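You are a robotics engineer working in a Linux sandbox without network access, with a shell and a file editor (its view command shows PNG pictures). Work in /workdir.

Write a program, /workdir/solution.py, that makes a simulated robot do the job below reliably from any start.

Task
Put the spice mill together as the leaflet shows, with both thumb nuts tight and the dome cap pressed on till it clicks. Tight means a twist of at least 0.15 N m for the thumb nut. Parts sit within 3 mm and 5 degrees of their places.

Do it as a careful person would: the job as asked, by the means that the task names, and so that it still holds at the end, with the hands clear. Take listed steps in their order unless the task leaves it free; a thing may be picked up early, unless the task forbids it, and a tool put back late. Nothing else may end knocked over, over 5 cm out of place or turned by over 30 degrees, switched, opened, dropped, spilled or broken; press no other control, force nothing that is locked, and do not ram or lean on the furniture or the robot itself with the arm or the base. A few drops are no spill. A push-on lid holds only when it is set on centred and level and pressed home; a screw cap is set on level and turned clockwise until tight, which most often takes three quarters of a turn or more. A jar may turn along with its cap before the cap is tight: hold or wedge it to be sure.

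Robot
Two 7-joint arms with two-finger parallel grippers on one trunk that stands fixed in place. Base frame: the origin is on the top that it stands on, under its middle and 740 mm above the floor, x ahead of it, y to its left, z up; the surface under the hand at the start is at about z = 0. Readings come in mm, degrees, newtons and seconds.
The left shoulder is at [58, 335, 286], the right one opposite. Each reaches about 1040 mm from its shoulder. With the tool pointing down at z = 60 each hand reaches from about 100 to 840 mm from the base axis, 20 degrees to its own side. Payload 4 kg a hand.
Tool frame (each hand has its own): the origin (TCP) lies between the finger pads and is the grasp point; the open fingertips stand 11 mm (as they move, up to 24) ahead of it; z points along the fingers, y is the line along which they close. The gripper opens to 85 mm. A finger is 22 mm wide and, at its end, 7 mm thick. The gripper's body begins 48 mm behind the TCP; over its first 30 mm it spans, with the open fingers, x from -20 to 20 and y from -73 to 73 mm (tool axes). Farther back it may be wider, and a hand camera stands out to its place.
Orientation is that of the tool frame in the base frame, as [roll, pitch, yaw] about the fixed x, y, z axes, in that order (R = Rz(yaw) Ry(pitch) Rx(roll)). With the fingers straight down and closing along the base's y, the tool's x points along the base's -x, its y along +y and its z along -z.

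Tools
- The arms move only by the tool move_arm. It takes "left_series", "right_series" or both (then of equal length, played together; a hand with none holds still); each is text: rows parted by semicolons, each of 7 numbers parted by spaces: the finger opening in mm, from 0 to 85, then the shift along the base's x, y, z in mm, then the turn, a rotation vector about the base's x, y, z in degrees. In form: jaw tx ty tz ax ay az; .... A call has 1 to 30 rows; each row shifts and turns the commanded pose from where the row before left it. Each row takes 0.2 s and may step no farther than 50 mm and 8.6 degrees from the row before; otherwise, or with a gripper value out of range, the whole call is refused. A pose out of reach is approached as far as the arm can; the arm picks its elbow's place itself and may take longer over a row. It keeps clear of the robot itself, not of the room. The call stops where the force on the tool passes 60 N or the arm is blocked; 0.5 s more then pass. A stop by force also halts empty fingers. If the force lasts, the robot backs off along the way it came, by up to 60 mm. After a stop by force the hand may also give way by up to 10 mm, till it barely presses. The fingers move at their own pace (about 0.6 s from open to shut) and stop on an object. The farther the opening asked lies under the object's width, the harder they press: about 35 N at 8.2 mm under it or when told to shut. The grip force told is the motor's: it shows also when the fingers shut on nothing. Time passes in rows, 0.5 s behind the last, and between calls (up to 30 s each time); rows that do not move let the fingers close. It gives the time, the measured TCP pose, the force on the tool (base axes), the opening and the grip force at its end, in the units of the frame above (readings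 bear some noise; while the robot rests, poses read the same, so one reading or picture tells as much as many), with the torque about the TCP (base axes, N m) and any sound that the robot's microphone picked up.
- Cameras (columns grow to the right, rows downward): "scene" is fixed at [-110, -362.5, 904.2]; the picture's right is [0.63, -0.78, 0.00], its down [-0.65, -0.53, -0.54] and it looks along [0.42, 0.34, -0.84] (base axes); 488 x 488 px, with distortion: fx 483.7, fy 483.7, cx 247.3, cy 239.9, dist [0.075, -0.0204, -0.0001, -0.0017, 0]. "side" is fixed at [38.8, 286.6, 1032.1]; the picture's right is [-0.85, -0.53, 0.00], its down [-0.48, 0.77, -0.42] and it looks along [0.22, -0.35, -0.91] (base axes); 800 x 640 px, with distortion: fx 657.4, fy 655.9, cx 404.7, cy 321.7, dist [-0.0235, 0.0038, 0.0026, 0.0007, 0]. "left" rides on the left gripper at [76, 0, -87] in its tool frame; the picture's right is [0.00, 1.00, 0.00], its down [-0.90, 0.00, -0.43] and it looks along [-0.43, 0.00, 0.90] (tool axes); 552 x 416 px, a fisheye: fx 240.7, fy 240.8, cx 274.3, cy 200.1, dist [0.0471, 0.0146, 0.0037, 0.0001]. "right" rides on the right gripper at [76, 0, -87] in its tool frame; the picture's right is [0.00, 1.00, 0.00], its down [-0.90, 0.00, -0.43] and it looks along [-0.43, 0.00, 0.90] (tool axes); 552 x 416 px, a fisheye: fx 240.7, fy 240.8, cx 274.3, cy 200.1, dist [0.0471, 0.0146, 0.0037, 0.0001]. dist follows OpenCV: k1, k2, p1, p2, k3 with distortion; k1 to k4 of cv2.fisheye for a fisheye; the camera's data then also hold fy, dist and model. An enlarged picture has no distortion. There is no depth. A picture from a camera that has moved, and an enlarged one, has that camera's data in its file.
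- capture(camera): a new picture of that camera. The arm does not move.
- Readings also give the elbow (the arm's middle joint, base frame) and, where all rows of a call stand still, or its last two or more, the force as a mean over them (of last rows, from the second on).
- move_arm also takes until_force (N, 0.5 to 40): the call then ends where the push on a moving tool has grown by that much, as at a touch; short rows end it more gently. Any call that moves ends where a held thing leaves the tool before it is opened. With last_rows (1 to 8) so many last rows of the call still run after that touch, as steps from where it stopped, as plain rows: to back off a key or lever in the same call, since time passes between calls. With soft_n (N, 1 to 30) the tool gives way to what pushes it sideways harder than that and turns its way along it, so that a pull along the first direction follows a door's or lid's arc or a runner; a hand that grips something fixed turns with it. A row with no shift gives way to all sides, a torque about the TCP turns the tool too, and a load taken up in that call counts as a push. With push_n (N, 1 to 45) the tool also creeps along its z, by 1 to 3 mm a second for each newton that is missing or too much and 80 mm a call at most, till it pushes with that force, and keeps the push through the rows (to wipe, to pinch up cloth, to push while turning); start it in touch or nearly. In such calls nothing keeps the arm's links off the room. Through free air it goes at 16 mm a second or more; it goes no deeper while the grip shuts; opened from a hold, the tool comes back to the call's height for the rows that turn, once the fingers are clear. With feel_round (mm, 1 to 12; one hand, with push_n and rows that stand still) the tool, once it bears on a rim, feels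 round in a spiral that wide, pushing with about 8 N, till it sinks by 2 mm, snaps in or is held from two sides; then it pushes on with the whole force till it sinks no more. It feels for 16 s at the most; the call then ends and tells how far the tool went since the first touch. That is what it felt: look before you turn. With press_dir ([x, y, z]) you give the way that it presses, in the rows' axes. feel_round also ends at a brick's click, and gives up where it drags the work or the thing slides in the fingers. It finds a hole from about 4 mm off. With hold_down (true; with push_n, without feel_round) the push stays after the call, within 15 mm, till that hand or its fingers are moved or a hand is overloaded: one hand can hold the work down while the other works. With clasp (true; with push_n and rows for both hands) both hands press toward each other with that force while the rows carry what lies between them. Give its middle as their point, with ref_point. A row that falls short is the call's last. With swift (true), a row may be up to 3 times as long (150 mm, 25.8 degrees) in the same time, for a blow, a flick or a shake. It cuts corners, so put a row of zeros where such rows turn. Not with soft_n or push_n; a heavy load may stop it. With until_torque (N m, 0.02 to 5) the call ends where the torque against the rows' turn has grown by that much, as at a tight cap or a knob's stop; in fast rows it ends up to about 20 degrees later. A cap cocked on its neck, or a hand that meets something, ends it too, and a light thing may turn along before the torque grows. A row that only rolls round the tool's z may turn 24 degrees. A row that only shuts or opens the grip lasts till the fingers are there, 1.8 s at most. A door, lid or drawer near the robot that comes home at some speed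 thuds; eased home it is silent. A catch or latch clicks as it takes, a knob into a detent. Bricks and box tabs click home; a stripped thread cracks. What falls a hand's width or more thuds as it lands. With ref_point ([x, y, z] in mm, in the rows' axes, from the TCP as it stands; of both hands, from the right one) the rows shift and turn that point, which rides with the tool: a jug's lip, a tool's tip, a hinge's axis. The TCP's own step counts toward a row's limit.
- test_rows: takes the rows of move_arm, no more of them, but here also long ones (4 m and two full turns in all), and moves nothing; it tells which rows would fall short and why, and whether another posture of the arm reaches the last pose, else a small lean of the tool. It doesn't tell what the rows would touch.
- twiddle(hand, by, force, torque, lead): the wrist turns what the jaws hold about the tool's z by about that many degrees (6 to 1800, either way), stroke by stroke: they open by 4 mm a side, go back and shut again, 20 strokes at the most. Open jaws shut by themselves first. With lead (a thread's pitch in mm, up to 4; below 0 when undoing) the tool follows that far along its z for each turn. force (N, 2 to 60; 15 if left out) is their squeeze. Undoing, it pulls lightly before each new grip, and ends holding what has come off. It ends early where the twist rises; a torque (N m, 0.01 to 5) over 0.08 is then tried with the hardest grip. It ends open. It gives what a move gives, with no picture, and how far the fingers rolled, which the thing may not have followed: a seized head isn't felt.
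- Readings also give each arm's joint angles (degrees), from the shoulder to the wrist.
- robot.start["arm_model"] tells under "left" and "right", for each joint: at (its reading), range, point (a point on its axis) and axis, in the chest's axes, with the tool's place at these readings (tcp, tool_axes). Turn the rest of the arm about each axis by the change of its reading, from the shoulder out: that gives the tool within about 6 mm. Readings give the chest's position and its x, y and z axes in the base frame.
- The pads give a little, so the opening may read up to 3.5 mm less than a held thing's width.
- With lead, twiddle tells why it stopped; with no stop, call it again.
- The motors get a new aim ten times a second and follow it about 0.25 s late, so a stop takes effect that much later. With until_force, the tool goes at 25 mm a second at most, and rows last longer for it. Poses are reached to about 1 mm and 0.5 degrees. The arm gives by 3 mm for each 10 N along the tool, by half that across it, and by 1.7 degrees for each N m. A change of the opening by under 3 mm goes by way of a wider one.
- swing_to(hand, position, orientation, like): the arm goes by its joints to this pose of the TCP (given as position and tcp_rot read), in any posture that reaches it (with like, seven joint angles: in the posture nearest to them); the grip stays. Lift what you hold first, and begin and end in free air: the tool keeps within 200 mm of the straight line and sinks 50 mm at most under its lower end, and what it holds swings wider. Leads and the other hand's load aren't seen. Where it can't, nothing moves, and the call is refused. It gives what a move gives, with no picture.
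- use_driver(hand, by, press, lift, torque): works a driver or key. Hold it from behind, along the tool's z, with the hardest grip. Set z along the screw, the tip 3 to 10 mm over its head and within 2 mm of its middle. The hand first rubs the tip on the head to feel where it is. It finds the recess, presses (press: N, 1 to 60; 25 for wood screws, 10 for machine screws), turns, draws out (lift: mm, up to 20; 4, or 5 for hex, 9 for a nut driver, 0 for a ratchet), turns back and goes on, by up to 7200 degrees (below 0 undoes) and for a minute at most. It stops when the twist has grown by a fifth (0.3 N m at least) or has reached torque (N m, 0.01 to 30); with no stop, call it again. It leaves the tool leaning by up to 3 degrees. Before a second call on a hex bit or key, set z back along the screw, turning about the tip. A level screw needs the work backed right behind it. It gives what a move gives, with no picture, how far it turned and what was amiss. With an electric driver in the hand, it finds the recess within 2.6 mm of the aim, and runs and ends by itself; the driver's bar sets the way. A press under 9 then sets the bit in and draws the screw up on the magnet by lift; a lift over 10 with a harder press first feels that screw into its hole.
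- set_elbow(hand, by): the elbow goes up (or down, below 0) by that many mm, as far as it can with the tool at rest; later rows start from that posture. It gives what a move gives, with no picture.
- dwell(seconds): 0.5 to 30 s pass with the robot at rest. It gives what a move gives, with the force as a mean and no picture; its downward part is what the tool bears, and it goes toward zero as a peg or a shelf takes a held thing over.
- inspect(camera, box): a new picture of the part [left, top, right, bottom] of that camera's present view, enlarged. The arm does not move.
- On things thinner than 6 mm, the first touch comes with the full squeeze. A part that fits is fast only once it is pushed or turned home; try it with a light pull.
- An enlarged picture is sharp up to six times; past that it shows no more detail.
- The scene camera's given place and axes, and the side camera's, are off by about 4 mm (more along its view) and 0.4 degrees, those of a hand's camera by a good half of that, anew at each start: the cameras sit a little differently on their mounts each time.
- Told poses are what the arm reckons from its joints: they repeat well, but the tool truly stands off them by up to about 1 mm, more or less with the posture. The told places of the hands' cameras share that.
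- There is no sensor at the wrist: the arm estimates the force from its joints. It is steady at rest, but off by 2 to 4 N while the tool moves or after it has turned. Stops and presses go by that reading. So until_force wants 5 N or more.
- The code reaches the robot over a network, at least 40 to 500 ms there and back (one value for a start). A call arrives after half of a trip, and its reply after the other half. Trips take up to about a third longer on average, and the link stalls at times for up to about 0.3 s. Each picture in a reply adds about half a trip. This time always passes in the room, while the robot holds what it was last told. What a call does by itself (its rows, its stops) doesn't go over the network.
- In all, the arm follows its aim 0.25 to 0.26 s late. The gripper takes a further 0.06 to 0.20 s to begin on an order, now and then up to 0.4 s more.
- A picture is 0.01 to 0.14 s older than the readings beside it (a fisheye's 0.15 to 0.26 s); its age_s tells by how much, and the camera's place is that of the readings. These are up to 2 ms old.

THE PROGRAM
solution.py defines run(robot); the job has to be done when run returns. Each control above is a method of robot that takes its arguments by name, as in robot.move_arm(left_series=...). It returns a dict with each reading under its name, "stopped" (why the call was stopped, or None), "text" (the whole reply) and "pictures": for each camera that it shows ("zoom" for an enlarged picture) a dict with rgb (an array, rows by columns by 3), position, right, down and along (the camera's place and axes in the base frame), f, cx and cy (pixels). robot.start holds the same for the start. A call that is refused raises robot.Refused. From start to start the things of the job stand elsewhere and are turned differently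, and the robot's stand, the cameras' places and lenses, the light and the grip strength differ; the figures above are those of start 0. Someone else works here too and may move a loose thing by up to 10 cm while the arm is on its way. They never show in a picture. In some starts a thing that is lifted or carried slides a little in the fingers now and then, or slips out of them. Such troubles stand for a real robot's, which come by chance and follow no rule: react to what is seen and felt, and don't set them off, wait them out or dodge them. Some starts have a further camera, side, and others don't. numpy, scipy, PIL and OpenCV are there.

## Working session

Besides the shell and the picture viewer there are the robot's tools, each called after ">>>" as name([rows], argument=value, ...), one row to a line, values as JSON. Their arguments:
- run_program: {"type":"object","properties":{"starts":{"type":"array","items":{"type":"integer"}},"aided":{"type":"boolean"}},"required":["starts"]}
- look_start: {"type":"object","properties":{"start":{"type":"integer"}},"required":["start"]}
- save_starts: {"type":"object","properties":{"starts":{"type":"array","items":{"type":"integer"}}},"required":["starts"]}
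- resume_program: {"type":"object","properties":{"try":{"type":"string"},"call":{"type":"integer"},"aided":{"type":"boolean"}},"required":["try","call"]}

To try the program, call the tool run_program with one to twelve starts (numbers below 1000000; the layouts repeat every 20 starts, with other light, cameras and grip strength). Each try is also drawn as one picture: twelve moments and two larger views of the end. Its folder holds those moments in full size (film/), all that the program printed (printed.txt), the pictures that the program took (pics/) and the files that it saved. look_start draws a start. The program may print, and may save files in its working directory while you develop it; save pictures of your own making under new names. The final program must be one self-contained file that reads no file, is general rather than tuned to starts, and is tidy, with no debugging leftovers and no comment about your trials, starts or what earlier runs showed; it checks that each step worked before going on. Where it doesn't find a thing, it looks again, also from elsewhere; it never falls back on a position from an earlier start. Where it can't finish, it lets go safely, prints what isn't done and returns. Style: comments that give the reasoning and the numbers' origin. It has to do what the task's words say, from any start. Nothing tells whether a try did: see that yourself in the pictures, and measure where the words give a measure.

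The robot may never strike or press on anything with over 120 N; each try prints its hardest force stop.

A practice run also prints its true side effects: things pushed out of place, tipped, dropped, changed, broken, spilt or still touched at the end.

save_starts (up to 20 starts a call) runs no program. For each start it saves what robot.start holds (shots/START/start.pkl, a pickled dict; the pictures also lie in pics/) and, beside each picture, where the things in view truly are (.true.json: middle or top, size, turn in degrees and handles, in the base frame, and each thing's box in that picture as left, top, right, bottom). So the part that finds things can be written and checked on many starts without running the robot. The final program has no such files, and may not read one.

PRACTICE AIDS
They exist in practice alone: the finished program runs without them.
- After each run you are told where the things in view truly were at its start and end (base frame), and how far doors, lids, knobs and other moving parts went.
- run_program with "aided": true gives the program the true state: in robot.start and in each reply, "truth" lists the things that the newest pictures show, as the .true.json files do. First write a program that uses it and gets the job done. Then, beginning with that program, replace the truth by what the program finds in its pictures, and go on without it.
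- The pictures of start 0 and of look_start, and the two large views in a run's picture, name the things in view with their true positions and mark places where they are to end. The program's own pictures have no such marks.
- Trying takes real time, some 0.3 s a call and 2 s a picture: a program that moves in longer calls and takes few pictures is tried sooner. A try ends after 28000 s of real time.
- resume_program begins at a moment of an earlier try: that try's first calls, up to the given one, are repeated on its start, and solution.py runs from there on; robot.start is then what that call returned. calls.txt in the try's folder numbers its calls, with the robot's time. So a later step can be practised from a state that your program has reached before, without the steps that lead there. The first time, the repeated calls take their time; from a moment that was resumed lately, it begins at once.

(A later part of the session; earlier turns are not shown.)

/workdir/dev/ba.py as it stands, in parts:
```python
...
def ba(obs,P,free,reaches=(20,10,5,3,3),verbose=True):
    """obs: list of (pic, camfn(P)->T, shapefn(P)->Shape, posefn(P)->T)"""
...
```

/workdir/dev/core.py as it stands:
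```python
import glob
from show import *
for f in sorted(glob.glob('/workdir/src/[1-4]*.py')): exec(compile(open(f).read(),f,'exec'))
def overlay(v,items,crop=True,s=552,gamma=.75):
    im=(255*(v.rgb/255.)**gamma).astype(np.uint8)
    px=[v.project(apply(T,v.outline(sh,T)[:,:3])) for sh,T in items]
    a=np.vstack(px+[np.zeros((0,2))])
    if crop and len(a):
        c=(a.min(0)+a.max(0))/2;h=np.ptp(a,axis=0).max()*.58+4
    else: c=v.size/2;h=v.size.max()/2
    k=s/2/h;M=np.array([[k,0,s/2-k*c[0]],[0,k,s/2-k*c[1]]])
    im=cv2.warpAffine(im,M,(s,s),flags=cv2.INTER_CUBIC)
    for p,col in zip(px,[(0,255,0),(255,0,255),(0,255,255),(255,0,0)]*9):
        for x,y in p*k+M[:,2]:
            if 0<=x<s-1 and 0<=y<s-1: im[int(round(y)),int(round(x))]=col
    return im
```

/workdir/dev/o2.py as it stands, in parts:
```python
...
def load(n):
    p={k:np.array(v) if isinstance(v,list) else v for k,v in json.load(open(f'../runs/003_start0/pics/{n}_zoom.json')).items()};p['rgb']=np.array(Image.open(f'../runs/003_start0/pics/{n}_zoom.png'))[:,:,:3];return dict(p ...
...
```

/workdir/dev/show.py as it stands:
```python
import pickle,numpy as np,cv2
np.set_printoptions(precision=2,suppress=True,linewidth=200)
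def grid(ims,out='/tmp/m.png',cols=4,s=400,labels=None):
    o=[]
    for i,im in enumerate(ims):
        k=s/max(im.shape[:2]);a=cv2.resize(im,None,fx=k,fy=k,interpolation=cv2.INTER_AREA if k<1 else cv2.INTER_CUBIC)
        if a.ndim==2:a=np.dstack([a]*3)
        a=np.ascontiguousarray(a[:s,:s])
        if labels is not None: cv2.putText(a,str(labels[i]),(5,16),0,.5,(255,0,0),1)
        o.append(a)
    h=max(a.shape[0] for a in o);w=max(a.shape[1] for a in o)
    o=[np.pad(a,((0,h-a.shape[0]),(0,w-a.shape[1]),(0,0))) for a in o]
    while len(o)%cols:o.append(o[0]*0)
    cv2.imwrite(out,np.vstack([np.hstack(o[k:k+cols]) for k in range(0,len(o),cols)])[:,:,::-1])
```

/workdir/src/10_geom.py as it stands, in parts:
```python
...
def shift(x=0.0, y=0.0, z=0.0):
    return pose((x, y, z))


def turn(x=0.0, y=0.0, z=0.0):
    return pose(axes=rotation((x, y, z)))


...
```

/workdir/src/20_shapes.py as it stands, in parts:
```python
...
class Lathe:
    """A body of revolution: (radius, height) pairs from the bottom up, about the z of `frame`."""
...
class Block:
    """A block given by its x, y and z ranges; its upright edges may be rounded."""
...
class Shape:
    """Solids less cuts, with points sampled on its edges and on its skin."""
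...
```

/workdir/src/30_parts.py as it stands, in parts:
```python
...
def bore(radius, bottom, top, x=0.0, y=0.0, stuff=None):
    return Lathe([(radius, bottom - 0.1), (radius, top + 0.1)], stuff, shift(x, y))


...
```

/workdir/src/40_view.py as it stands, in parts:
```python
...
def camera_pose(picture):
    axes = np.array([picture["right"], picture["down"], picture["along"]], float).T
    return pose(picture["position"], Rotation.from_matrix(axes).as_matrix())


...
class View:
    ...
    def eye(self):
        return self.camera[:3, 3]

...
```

View /tmp/m.png

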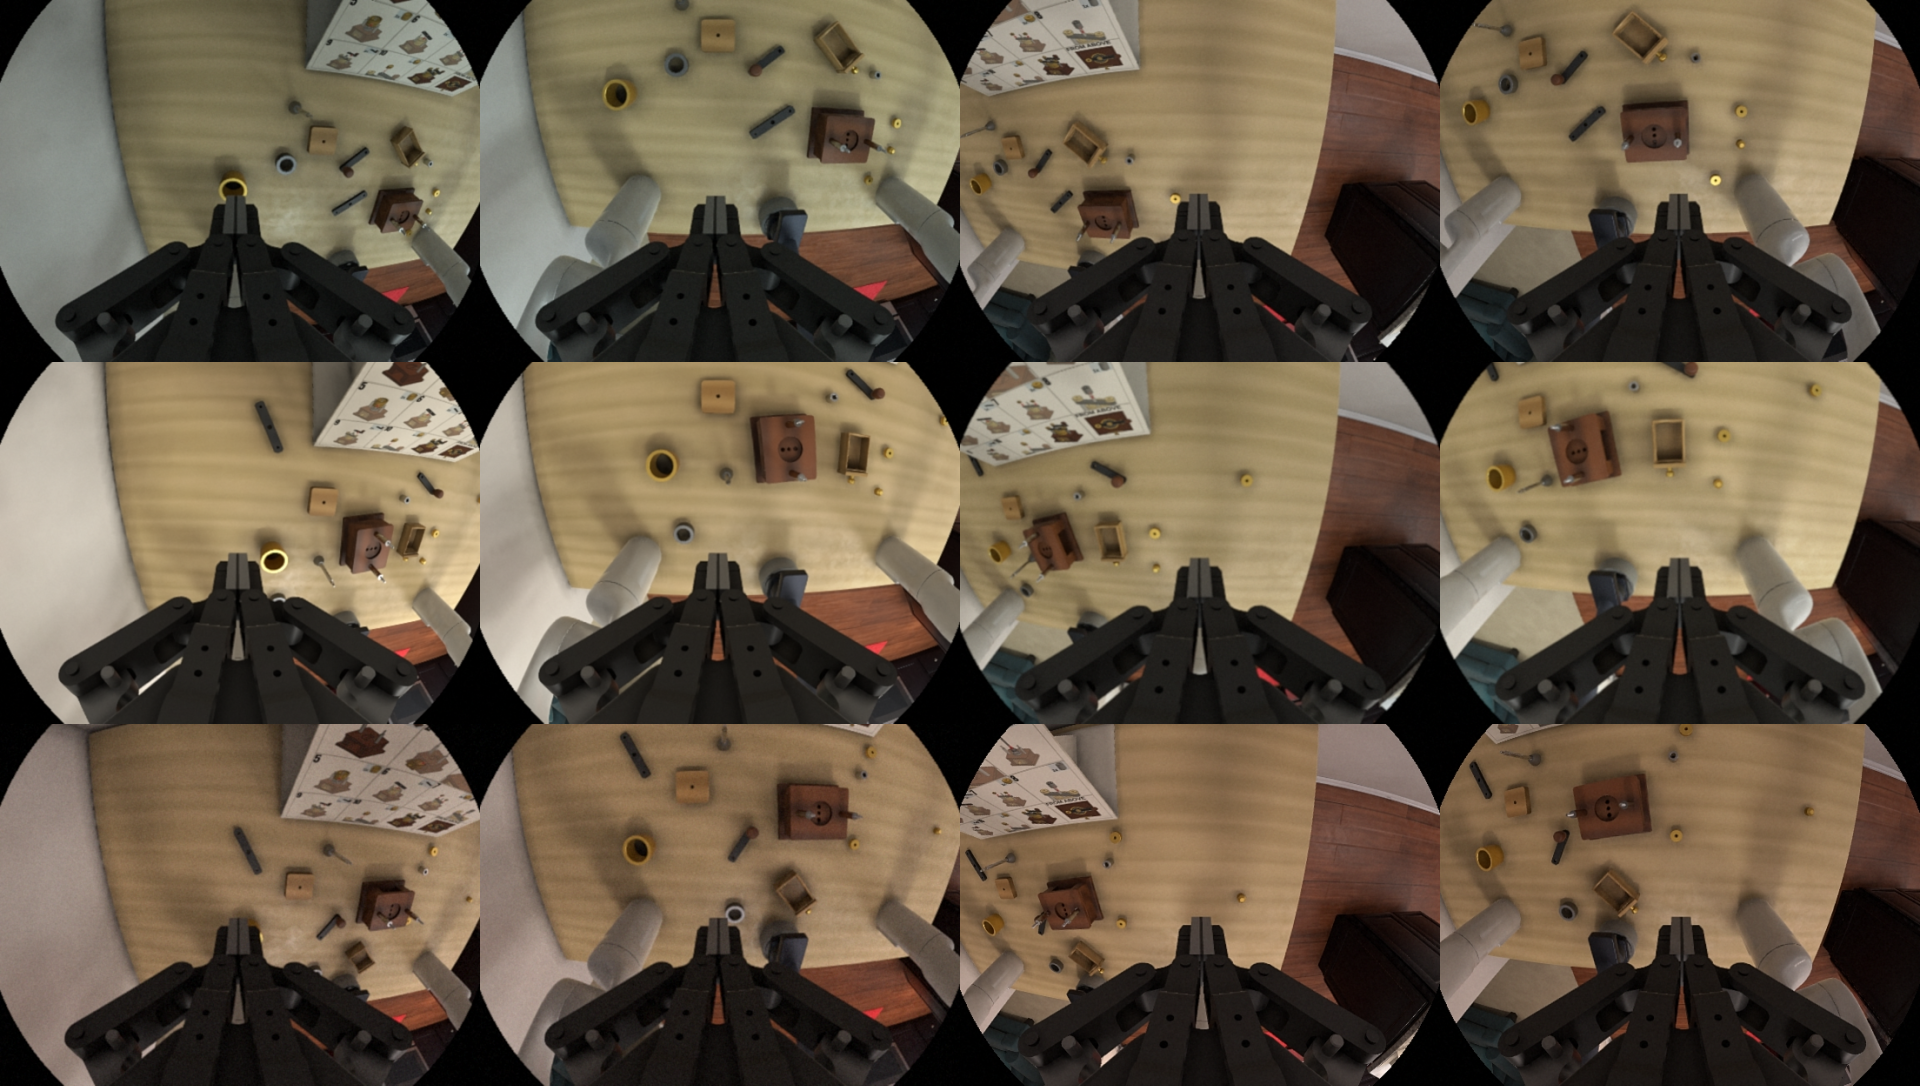

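```bash
cd /workdir/dev; cat > ba2.py <<'E'
from ba import *
import sys
S=(0,2,4,7,8,17)
DD={s:pickle.load(open(f'../runs/007_start{s}/D.pkl','rb'))['D'] for s in S}
def cam(d,s,told):
    k=d['side'][0]+str(s);N=shift(75.7,0,-86 if k[0]=='l' else -87.1)@turn(y=-25.5)@turn(z=90)
    C=camera_pose(d['pic']) if told==1 else d['T']@N if told==0 else N
    return lambda P:C@turn(z=-90)@turn(y=25.5)@shift(P[k+'x'],P[k+'y'],P[k+'z'])@turn(P[k+'a']/30,P[k+'b']/30,P[k+'c']/30)@turn(y=-25.5)@turn(z=90)
def box(P):
    return Shape([Block(P['_px'],P['_py'], (0, P['_pz']), "walnut", 2), Block(55, 46, (P['_pz'], P['_tb']), "walnut"), Block(P['_tx'],P['_ty'], (P['_tb'],P['_tz']), "walnut", P['_tc'])]
        + [Lathe([(P['_pr'],P['_tz']), (P['_pr'],P['_sz']), (2.4,P['_sz']), (2.4, 123), (1.7, 124)], None, shift(x), smooth=[3]) for x in (-P['_X'],P['_X'])],
        [Block(30, (-46.1, 34), (P['_pz']+.1, 46)), bore(P['_rr'],P['_rz']+.1,P['_tz']-.09), bore(P['_h0'], 46,P['_rz']-.09),
         bore(P['_h1'], 46,P['_rz']-.09, y=P['_hy']), bore(P['_h1'], 46,P['_rz']-.09, y=-P['_hy'])], 2.0)
def pads(n):
    return lambda P:Shape([Block((P['_fx']-.01,P['_fx']),(g*P['_y0'+n]+P['_yc'+n],g*P['_y1'+n]+P['_yc'+n]),(P['_z0'+n],P['_z1'+n])) for g in(1,-1)],spacing=.7)
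pd={n:pads(n) for n in('open','shut')}
if __name__=='__main__':
  for told in (1,0):
    P=defaultdict(float,_px=65,_py=56,_pz=9.5,_tb=52,_tx=57,_ty=48,_tz=59,_tc=5,_pr=6.5,_sz=104,_X=42,_rr=22.5,_rz=52,_h0=3.4,_h1=3.9,_hy=11.5,_fx=11,_y0shut=1.1,_y1shut=7.6,_z0shut=-13.2,_z1shut=22.5,_y0open=43.7,_y1open=50.2,_z0open=-26.5,_z1open=9.3)
    obs=[];fo=[];free=[];cams=[]
    for s in S:
        for h in'lr':
            k=h+str(s);cams+=[k+a for a in'xyz'];free+=['B'+k+a for a in'xyw']
        for d in DD[s]:
            k='B'+d['side'][0]+str(s)
            if d['name']=='boxnear':
                obs.append((d['pic'],cam(d,s,told),box,(lambda k,t:lambda P:shift(t['centre'][0]+P[k+'x'],t['centre'][1]+P[k+'y'],P[k+'z'])@turn(z=t['yaw']+P[k+'w']))(k,d['truth'])))
            if d['name'] in pd: fo.append((d['pic'],cam(d,s,2),pd[d['name']],lambda P:np.eye(4)))
    ba(obs,P,free+cams,(14,10,6),False)
    rot=[c[:-1]+a for c in cams[::3] for a in'ab']
    ims=ba(obs,P,free+cams+rot+['_pz','_tx','_ty','_tz','_tc','_pr','_sz','_X','_rr','_rz','_h0','_h1','_hy'],(5,3,3),False)
    ba(obs,P,['_pz','_tx','_ty','_tz','_tc','_pr','_sz','_X','_rr','_rz','_h0','_h1','_hy'],(3,))
    for s in S: print(s,np.array([P[h+str(s)+a]/(30 if a in'ab' else 1) for h in'lr' for a in'xyzab']),np.array([P['B'+h+str(s)+a] for h in'lr' for a in'xyw']))
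    pickle.dump(dict(P),open(f'P1_{told}.pkl','wb'))
    if told:
        im2=ba(fo,P,['_fx'],(3,),False);grid(ims[:3]+ims[-1:]+im2[:2]+im2[-3:-1],cols=4,s=480)
E
sed -i 's/def overlay(v,items,crop=True,s=552/def overlay(v,items,crop=True,s=480/' core.py; time python3 ba2.py
```

```text
{'_pz': (7.98), '_tx': (57.14), '_ty': (48.12), '_tz': (59.1), '_tc': (5.22), '_pr': (6.13), '_sz': (104.6), '_X': (42.17), '_rr': (22.66), '_rz': (51.59), '_h0': (3.58), '_h1': (3.98), '_hy': (11.5)}
median px [0.41, 0.53, 0.3, 0.29, 0.4, 0.27, 0.29, 1.48, 0.28, 0.34, 0.31, 0.3, 0.53, 0.55, 0.39, 0.32, 0.36, 0.3, 0.31, 0.4, 0.36, 0.4, 0.83, 0.27, 0.32, 0.37, 0.34, 0.28, 0.33, 0.22, 0.28, 0.34, 0.38, 0.72, 0.27, 0.25]
0 [-1.77  1.26 -3.61  0.15  0.06 -2.18 -0.86  1.21  0.05 -0.06] [-0.38 -0.21 -0.12  0.74 -0.65 -0.07]
2 [ 1.17  0.47 -0.66 -0.09  0.1   2.15 -0.7  -3.69 -0.24 -0.05] [-0.44 -0.06  0.01 -0.62 -0.3   0.29]
4 [-0.19  1.25  3.63 -0.21  0.28 -1.39  1.59  2.7  -0.16 -0.09] [-0.61 -0.34  0.13 -0.78 -0.01  0.31]
7 [-1.18  0.61 -2.87 -0.02  0.12  0.06  0.07  2.17  0.23 -0.25] [-0.79 -0.3   0.03 -0.36  0.66  0.14]
8 [ 1.3   0.21 -4.23  0.13  0.11 -1.15 -1.86  0.78 -0.11 -0.04] [ 0.45  0.31  0.01  0.24  0.29 -0.22]
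17 [-1.17 -0.11 -0.03  0.07 -0.22 -0.95  0.66  1.68  0.27  0.08] [-0.02  0.18 -0.16 -0.08 -0.22 -0.12]
{'_pz': (8.08), '_tx': (57.11), '_ty': (48.11), '_tz': (59.05), '_tc': (5.25), '_pr': (6.11), '_sz': (104.6), '_X': (42.12), '_rr': (22.65), '_rz': (51.53), '_h0': (3.57), '_h1': (3.96), '_hy': (11.5)}
median px [0.29, 0.3, 0.29, 0.24, 0.33, 0.33, 0.33, 1.72, 0.31, 0.25, 0.3, 0.25, 0.32, 1.27, 0.38, 0.29, 0.56, 0.31, 0.28, 0.49, 0.29, 0.36, 0.77, 0.29, 0.4, 0.39, 0.36, 0.34, 0.28, 0.21, 0.33, 0.42, 0.4, 0.39, 0.43, 0.28]
0 [-1.49  1.04 -3.18  0.05 -0.04 -2.31 -0.74  1.31  0.1  -0.04] [-0.15  0.06 -0.08  0.7  -0.3  -0.04]
2 [ 0.98  0.53 -0.58 -0.13  0.02  1.94 -0.35 -3.64 -0.19  0.04] [-0.82  0.12  0.04 -0.62  0.09  0.27]
4 [-0.37  0.75  3.55 -0.31  0.3  -1.68  2.01  2.76  0.02  0.01] [-0.17 -0.78  0.17 -0.62 -0.45  0.48]
7 [-1.57  0.65 -3.17  0.02  0.27 -0.3  -0.09  2.24  0.21 -0.13] [ 0.01 -0.49  0.1   0.2   0.38  0.19]
8 [ 1.51 -0.1  -4.19  0.07  0.05 -1.19 -2.06  0.95 -0.16  0.02] [ 0.47  0.22  0.02  0.19  0.09 -0.26]
17 [-1.33 -0.24 -0.04 -0.01 -0.14 -0.67  0.39  1.84  0.23  0.09] [-0.49  0.01 -0.25 -0.64 -0.2  -0.19]
real	0m42.714s
user	0m43.817s
sys	0m1.412s
```

View /tmp/m.png

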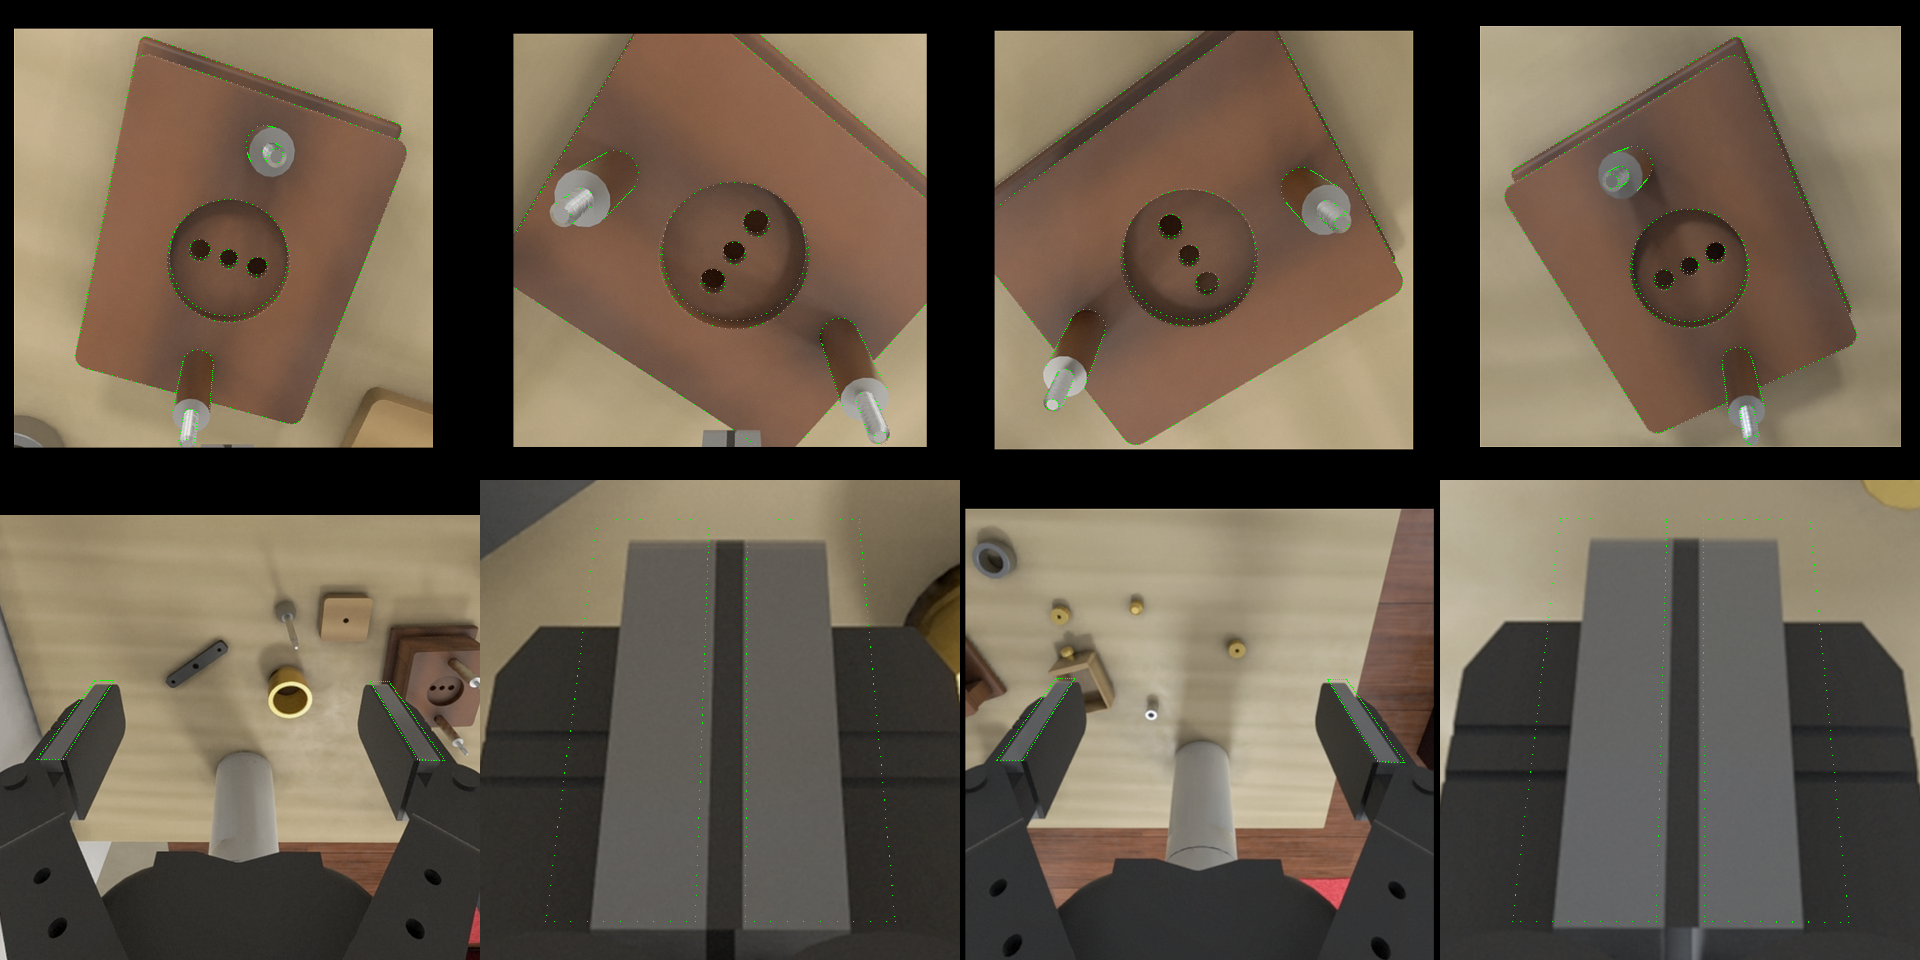

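```bash
cd /workdir; ls; ls src dev runs; wc -l src/* dev/*.py; cat src/10_geom.py src/20_shapes.py
```

```text
dev
mont.py
pics
runs
shots
solution.py
src
start0
dev:
P0.pkl
P1_0.pkl
P1_1.pkl
__pycache__
ba.py
ba2.py
core.py
e1.py
e2.py
e3.py
e4.py
kin_test.py
lib0.py
o2.py
ortho.py
show.py
spy.py

runs:
002_start0
003_start0
004_start0
005_start0
006_start0
007_start0
007_start17
007_start2
007_start4
007_start7
007_start8

src:
10_geom.py
20_shapes.py
30_parts.py
40_view.py
50_arm.py
   77 src/10_geom.py
  150 src/20_shapes.py
   58 src/30_parts.py
  103 src/40_view.py
   98 src/50_arm.py
   58 dev/ba.py
   36 dev/ba2.py
   16 dev/core.py
   31 dev/e1.py
   43 dev/e2.py
   50 dev/e3.py
   36 dev/e4.py
   35 dev/kin_test.py
   66 dev/lib0.py
   27 dev/o2.py
   29 dev/ortho.py
   14 dev/show.py
   22 dev/spy.py
  949 total
import itertools
import math

import cv2
import numpy as np
from scipy.spatial.transform import Rotation

# ----------------------------------------------------------------------------
# Poses. Lengths are in mm and angles in degrees; a pose is a 4 x 4 matrix.
# ----------------------------------------------------------------------------

X, Y, Z = np.eye(3)
norm = np.linalg.norm


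def unit(v):
    return v / (norm(v, axis=-1, keepdims=True) + 1e-12)


def wrap(angle, period=360.0):
    return (angle + period / 2) % period - period / 2


def heading(v):
    return math.degrees(math.atan2(v[1], v[0]))


def angle_between(a, b):
    return math.degrees(math.acos(np.clip(unit(a) @ unit(b), -1, 1)))


def rotation(vector):
    return cv2.Rodrigues(np.radians(np.asarray(vector, float)))[0]


def rotation_vector(matrix):
    return Rotation.from_matrix(matrix[:3, :3]).as_rotvec(degrees=True)


def pose(position=(0, 0, 0), axes=np.eye(3)):
    T = np.eye(4)
    T[:3, :3], T[:3, 3] = axes[:3, :3], position
    return T


def shift(x=0.0, y=0.0, z=0.0):
    return pose((x, y, z))


def turn(x=0.0, y=0.0, z=0.0):
    return pose(axes=rotation((x, y, z)))


def turn_about(point, vector):
    return pose(point) @ turn(*vector) @ pose(-np.asarray(point, float))


def inverse(T):
    return pose(-T[:3, :3].T @ T[:3, 3], T[:3, :3].T)


def apply(T, points):
    return np.asarray(points) @ T[:3, :3].T + T[:3, 3]


def step_between(A, B):
    """Shift and turn, in base axes, that lead from pose A to pose B."""
    return B[:3, 3] - A[:3, 3], rotation_vector(B[:3, :3] @ A[:3, :3].T)


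def poses_between(A, B, mm, degrees):
    """Poses along the straight way from A (left out) to B, in steps of at most that size."""
    move, spin = step_between(A, B)
    n = max(1, math.ceil(norm(move) / mm), math.ceil(norm(spin) / degrees))
    return [pose(A[:3, 3] + move * k / n, rotation(spin * k / n) @ A[:3, :3]) for k in range(1, n + 1)]


# ----------------------------------------------------------------------------
# Shapes. One model of a thing serves for finding it and for keeping clear of it.
# ----------------------------------------------------------------------------

def line(a, b, spacing):
    """Rows of (point, tangent) along a straight edge."""
    a, b = np.asarray(a, float), np.asarray(b, float)
    n = max(1, round(norm(b - a) / spacing))
    along = (np.arange(n)[:, None] + 0.5) / n
    return np.hstack([a + along * (b - a), np.tile(unit(b - a), (n, 1))])


def arc(centre, radius, spacing, start=0.0, span=360.0):
    """Rows of (point, tangent) along a level arc."""
    n = max(1, round(span / 30), round(math.radians(span) * radius / spacing))
    a = np.radians(start + span * (np.arange(n) + 0.5) / n)
    c, s, zero = np.cos(a), np.sin(a), np.zeros(n)
    return np.hstack([centre + radius * np.c_[c, s, zero], np.c_[-s, c, zero]])


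def moved_edges(T, edges):
    return np.hstack([apply(T, edges[:, :3]), edges[:, 3:] @ T[:3, :3].T])


class Lathe:
    """A body of revolution: (radius, height) pairs from the bottom up, about the z of `frame`."""

    def __init__(self, profile, stuff=None, frame=np.eye(4), smooth=()):
        self.r, self.z = np.array(profile, float).T
        self.stuff, self.frame, self.back, self.smooth = stuff, frame, inverse(frame), smooth

    def distance(self, points):
        p = apply(self.back, points)
        z = p[..., 2]
        side = np.hypot(p[..., 0], p[..., 1]) - np.interp(z, self.z, self.r)
        return np.maximum(side, np.maximum(self.z[0] - z, z - self.z[-1]))

    def edges(self, spacing):
        rims = [arc(z * Z, r, spacing) for k, (r, z) in enumerate(zip(self.r, self.z)) if k not in self.smooth]
        return moved_edges(self.frame, np.vstack(rims + [np.zeros((0, 6))]))

    def limbs(self, eye, spacing):
        """The lines along which sight rays from `eye` graze the body."""
        e = apply(self.back, eye)
        lines = [np.zeros((0, 6))]
        for r0, z0, r1, z1 in zip(self.r, self.z, self.r[1:], self.z[1:]):
            if z1 - z0 < 1.2:
                continue
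            cosine = (r0 + (r1 - r0) * (e[2] - z0) / (z1 - z0)) / (math.hypot(e[0], e[1]) + 1e-9)
            if abs(cosine) < 1:
                for sign in (-1, 1):
                    a = math.atan2(e[1], e[0]) + sign * math.acos(cosine)
                    out = np.array([math.cos(a), math.sin(a), 0])
                    lines.append(line(r0 * out + z0 * Z, r1 * out + z1 * Z, spacing))
        return moved_edges(self.frame, np.vstack(lines))

    def skin(self, spacing):
        section = np.c_[np.r_[0, self.r, 0], np.zeros(len(self.r) + 2), np.r_[self.z[0], self.z, self.z[-1]]]
        rings = np.vstack([line(a, b, spacing) for a, b in zip(section, section[1:])])
        return apply(self.frame, np.vstack([arc(z * Z, r, spacing)[:, :3] for r, z in rings[:, [0, 2]]]))


class Block:
    """A block given by its x, y and z ranges; its upright edges may be rounded."""

    def __init__(self, x, y, z, stuff=None, corner=0.0):
        ranges = np.array([(-v, v) if np.isscalar(v) else sorted(v) for v in (x, y, z)], float)
        self.mid, self.half = ranges.mean(1), np.ptp(ranges, axis=1) / 2
        self.stuff, self.corner = stuff, corner
        self.signs = np.array([(1, 1, 0), (-1, 1, 0), (-1, -1, 0), (1, -1, 0)])
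        self.hubs = self.mid + self.signs * (self.half - corner)

    def distance(self, points):
        d = np.abs(points - self.mid) - self.half
        dx, dy = d[..., 0] + self.corner, d[..., 1] + self.corner
        side = np.hypot(np.maximum(dx, 0), np.maximum(dy, 0)) + np.minimum(np.maximum(dx, dy), 0)
        return np.maximum(side - self.corner, d[..., 2])

    def girdle(self, height, spacing):
        pieces = []
        for k, out in enumerate((Y, -X, -Y, X)):
            offset = self.corner * out + height * Z
            pieces.append(line(self.hubs[k] + offset, self.hubs[(k + 1) % 4] + offset, spacing))
            if self.corner:
                pieces.append(arc(self.hubs[k] + height * Z, self.corner, spacing, 90 * k, 90))
        return np.vstack(pieces)

    def edges(self, spacing):
        return np.vstack([self.girdle(sign * self.half[2], spacing) for sign in (-1, 1)])

    def limbs(self, eye, spacing):
        lines = [np.zeros((0, 6))]
        for hub, sign in zip(self.hubs, self.signs):
            across = unit(np.array([hub[1] - eye[1], eye[0] - hub[0], 0]))
            grazed = [out for out in (across, -across) if (out * sign >= 0).all()] if self.corner else [across]
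            for out in grazed:
                foot = hub + self.corner * out
                lines.append(line(foot - self.half[2] * Z, foot + self.half[2] * Z, spacing))
        return np.vstack(lines)

    def skin(self, spacing):
        xs, ys, zs = (line(-h * X, h * X, spacing)[:, 0] for h in self.half)
        faces = self.mid + np.array(list(itertools.product(xs, ys, (-self.half[2], self.half[2]))))
        return np.vstack([faces] + [self.girdle(z, spacing)[:, :3] for z in zs])


class Shape:
    """Solids less cuts, with points sampled on its edges and on its skin."""

    def __init__(self, solids, cuts=(), spacing=1.0):
        self.solids, self.cuts, self.spacing = list(solids), list(cuts), spacing
        edges = np.vstack([body.edges(spacing) for body in self.solids + self.cuts])
        self.edges = edges[np.abs(self.distance(edges[:, :3])) < 0.2]
        skins = [(body.skin(2 * spacing), body.stuff) for body in self.solids + self.cuts]
        skin = np.vstack([points for points, _ in skins])
        stuff = np.concatenate([[name or ""] * len(points) for points, name in skins])
        on_surface = np.abs(self.distance(skin)) < 0.2
        self.skin, self.stuff = skin[on_surface], stuff[on_surface]
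        self.points = np.vstack([self.skin, self.edges[:, :3]])
        self.centre = (self.points.min(0) + self.points.max(0)) / 2
        self.radius = norm(self.points - self.centre, axis=1).max()

    def distance(self, points):
        d = np.min([body.distance(points) for body in self.solids], axis=0)
        for cut in self.cuts:
            d = np.maximum(d, -cut.distance(points))
        return d

    def hides(self, points, eye, margin=-0.1):
        """Which points this shape hides from the eye (all in its own frame): walk along each sight ray."""
        ray = unit(eye - points)
        nearest = ((self.centre - points) * ray).sum(1)
        miss = norm(points + nearest[:, None] * ray - self.centre, axis=1)
        half = np.sqrt(np.maximum((self.radius + 2) ** 2 - miss ** 2, 0))
        enter, leave = np.maximum(nearest - half, 0.4), np.minimum(nearest + half, norm(eye - points, axis=1))
        hidden = leave > enter
        if hidden.any():
            walk = enter[hidden, None] + (leave - enter)[hidden, None] * np.linspace(0, 1, 36) ** 1.5
            probes = points[hidden, None] + walk[..., None] * ray[hidden, None]
            hidden[hidden] = self.distance(probes).min(1) < margin
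        return hidden

    def outline(self, eye):
        """Rows of (point, tangent) of the edges that show from `eye`."""
        limbs = np.vstack([body.limbs(eye, self.spacing) for body in self.solids + self.cuts
                           if body in self.solids or isinstance(body, Block)])
        edges = np.vstack([self.edges, limbs[np.abs(self.distance(limbs[:, :3])) < 0.2]])
        return edges[~self.hides(edges[:, :3], eye)]
```

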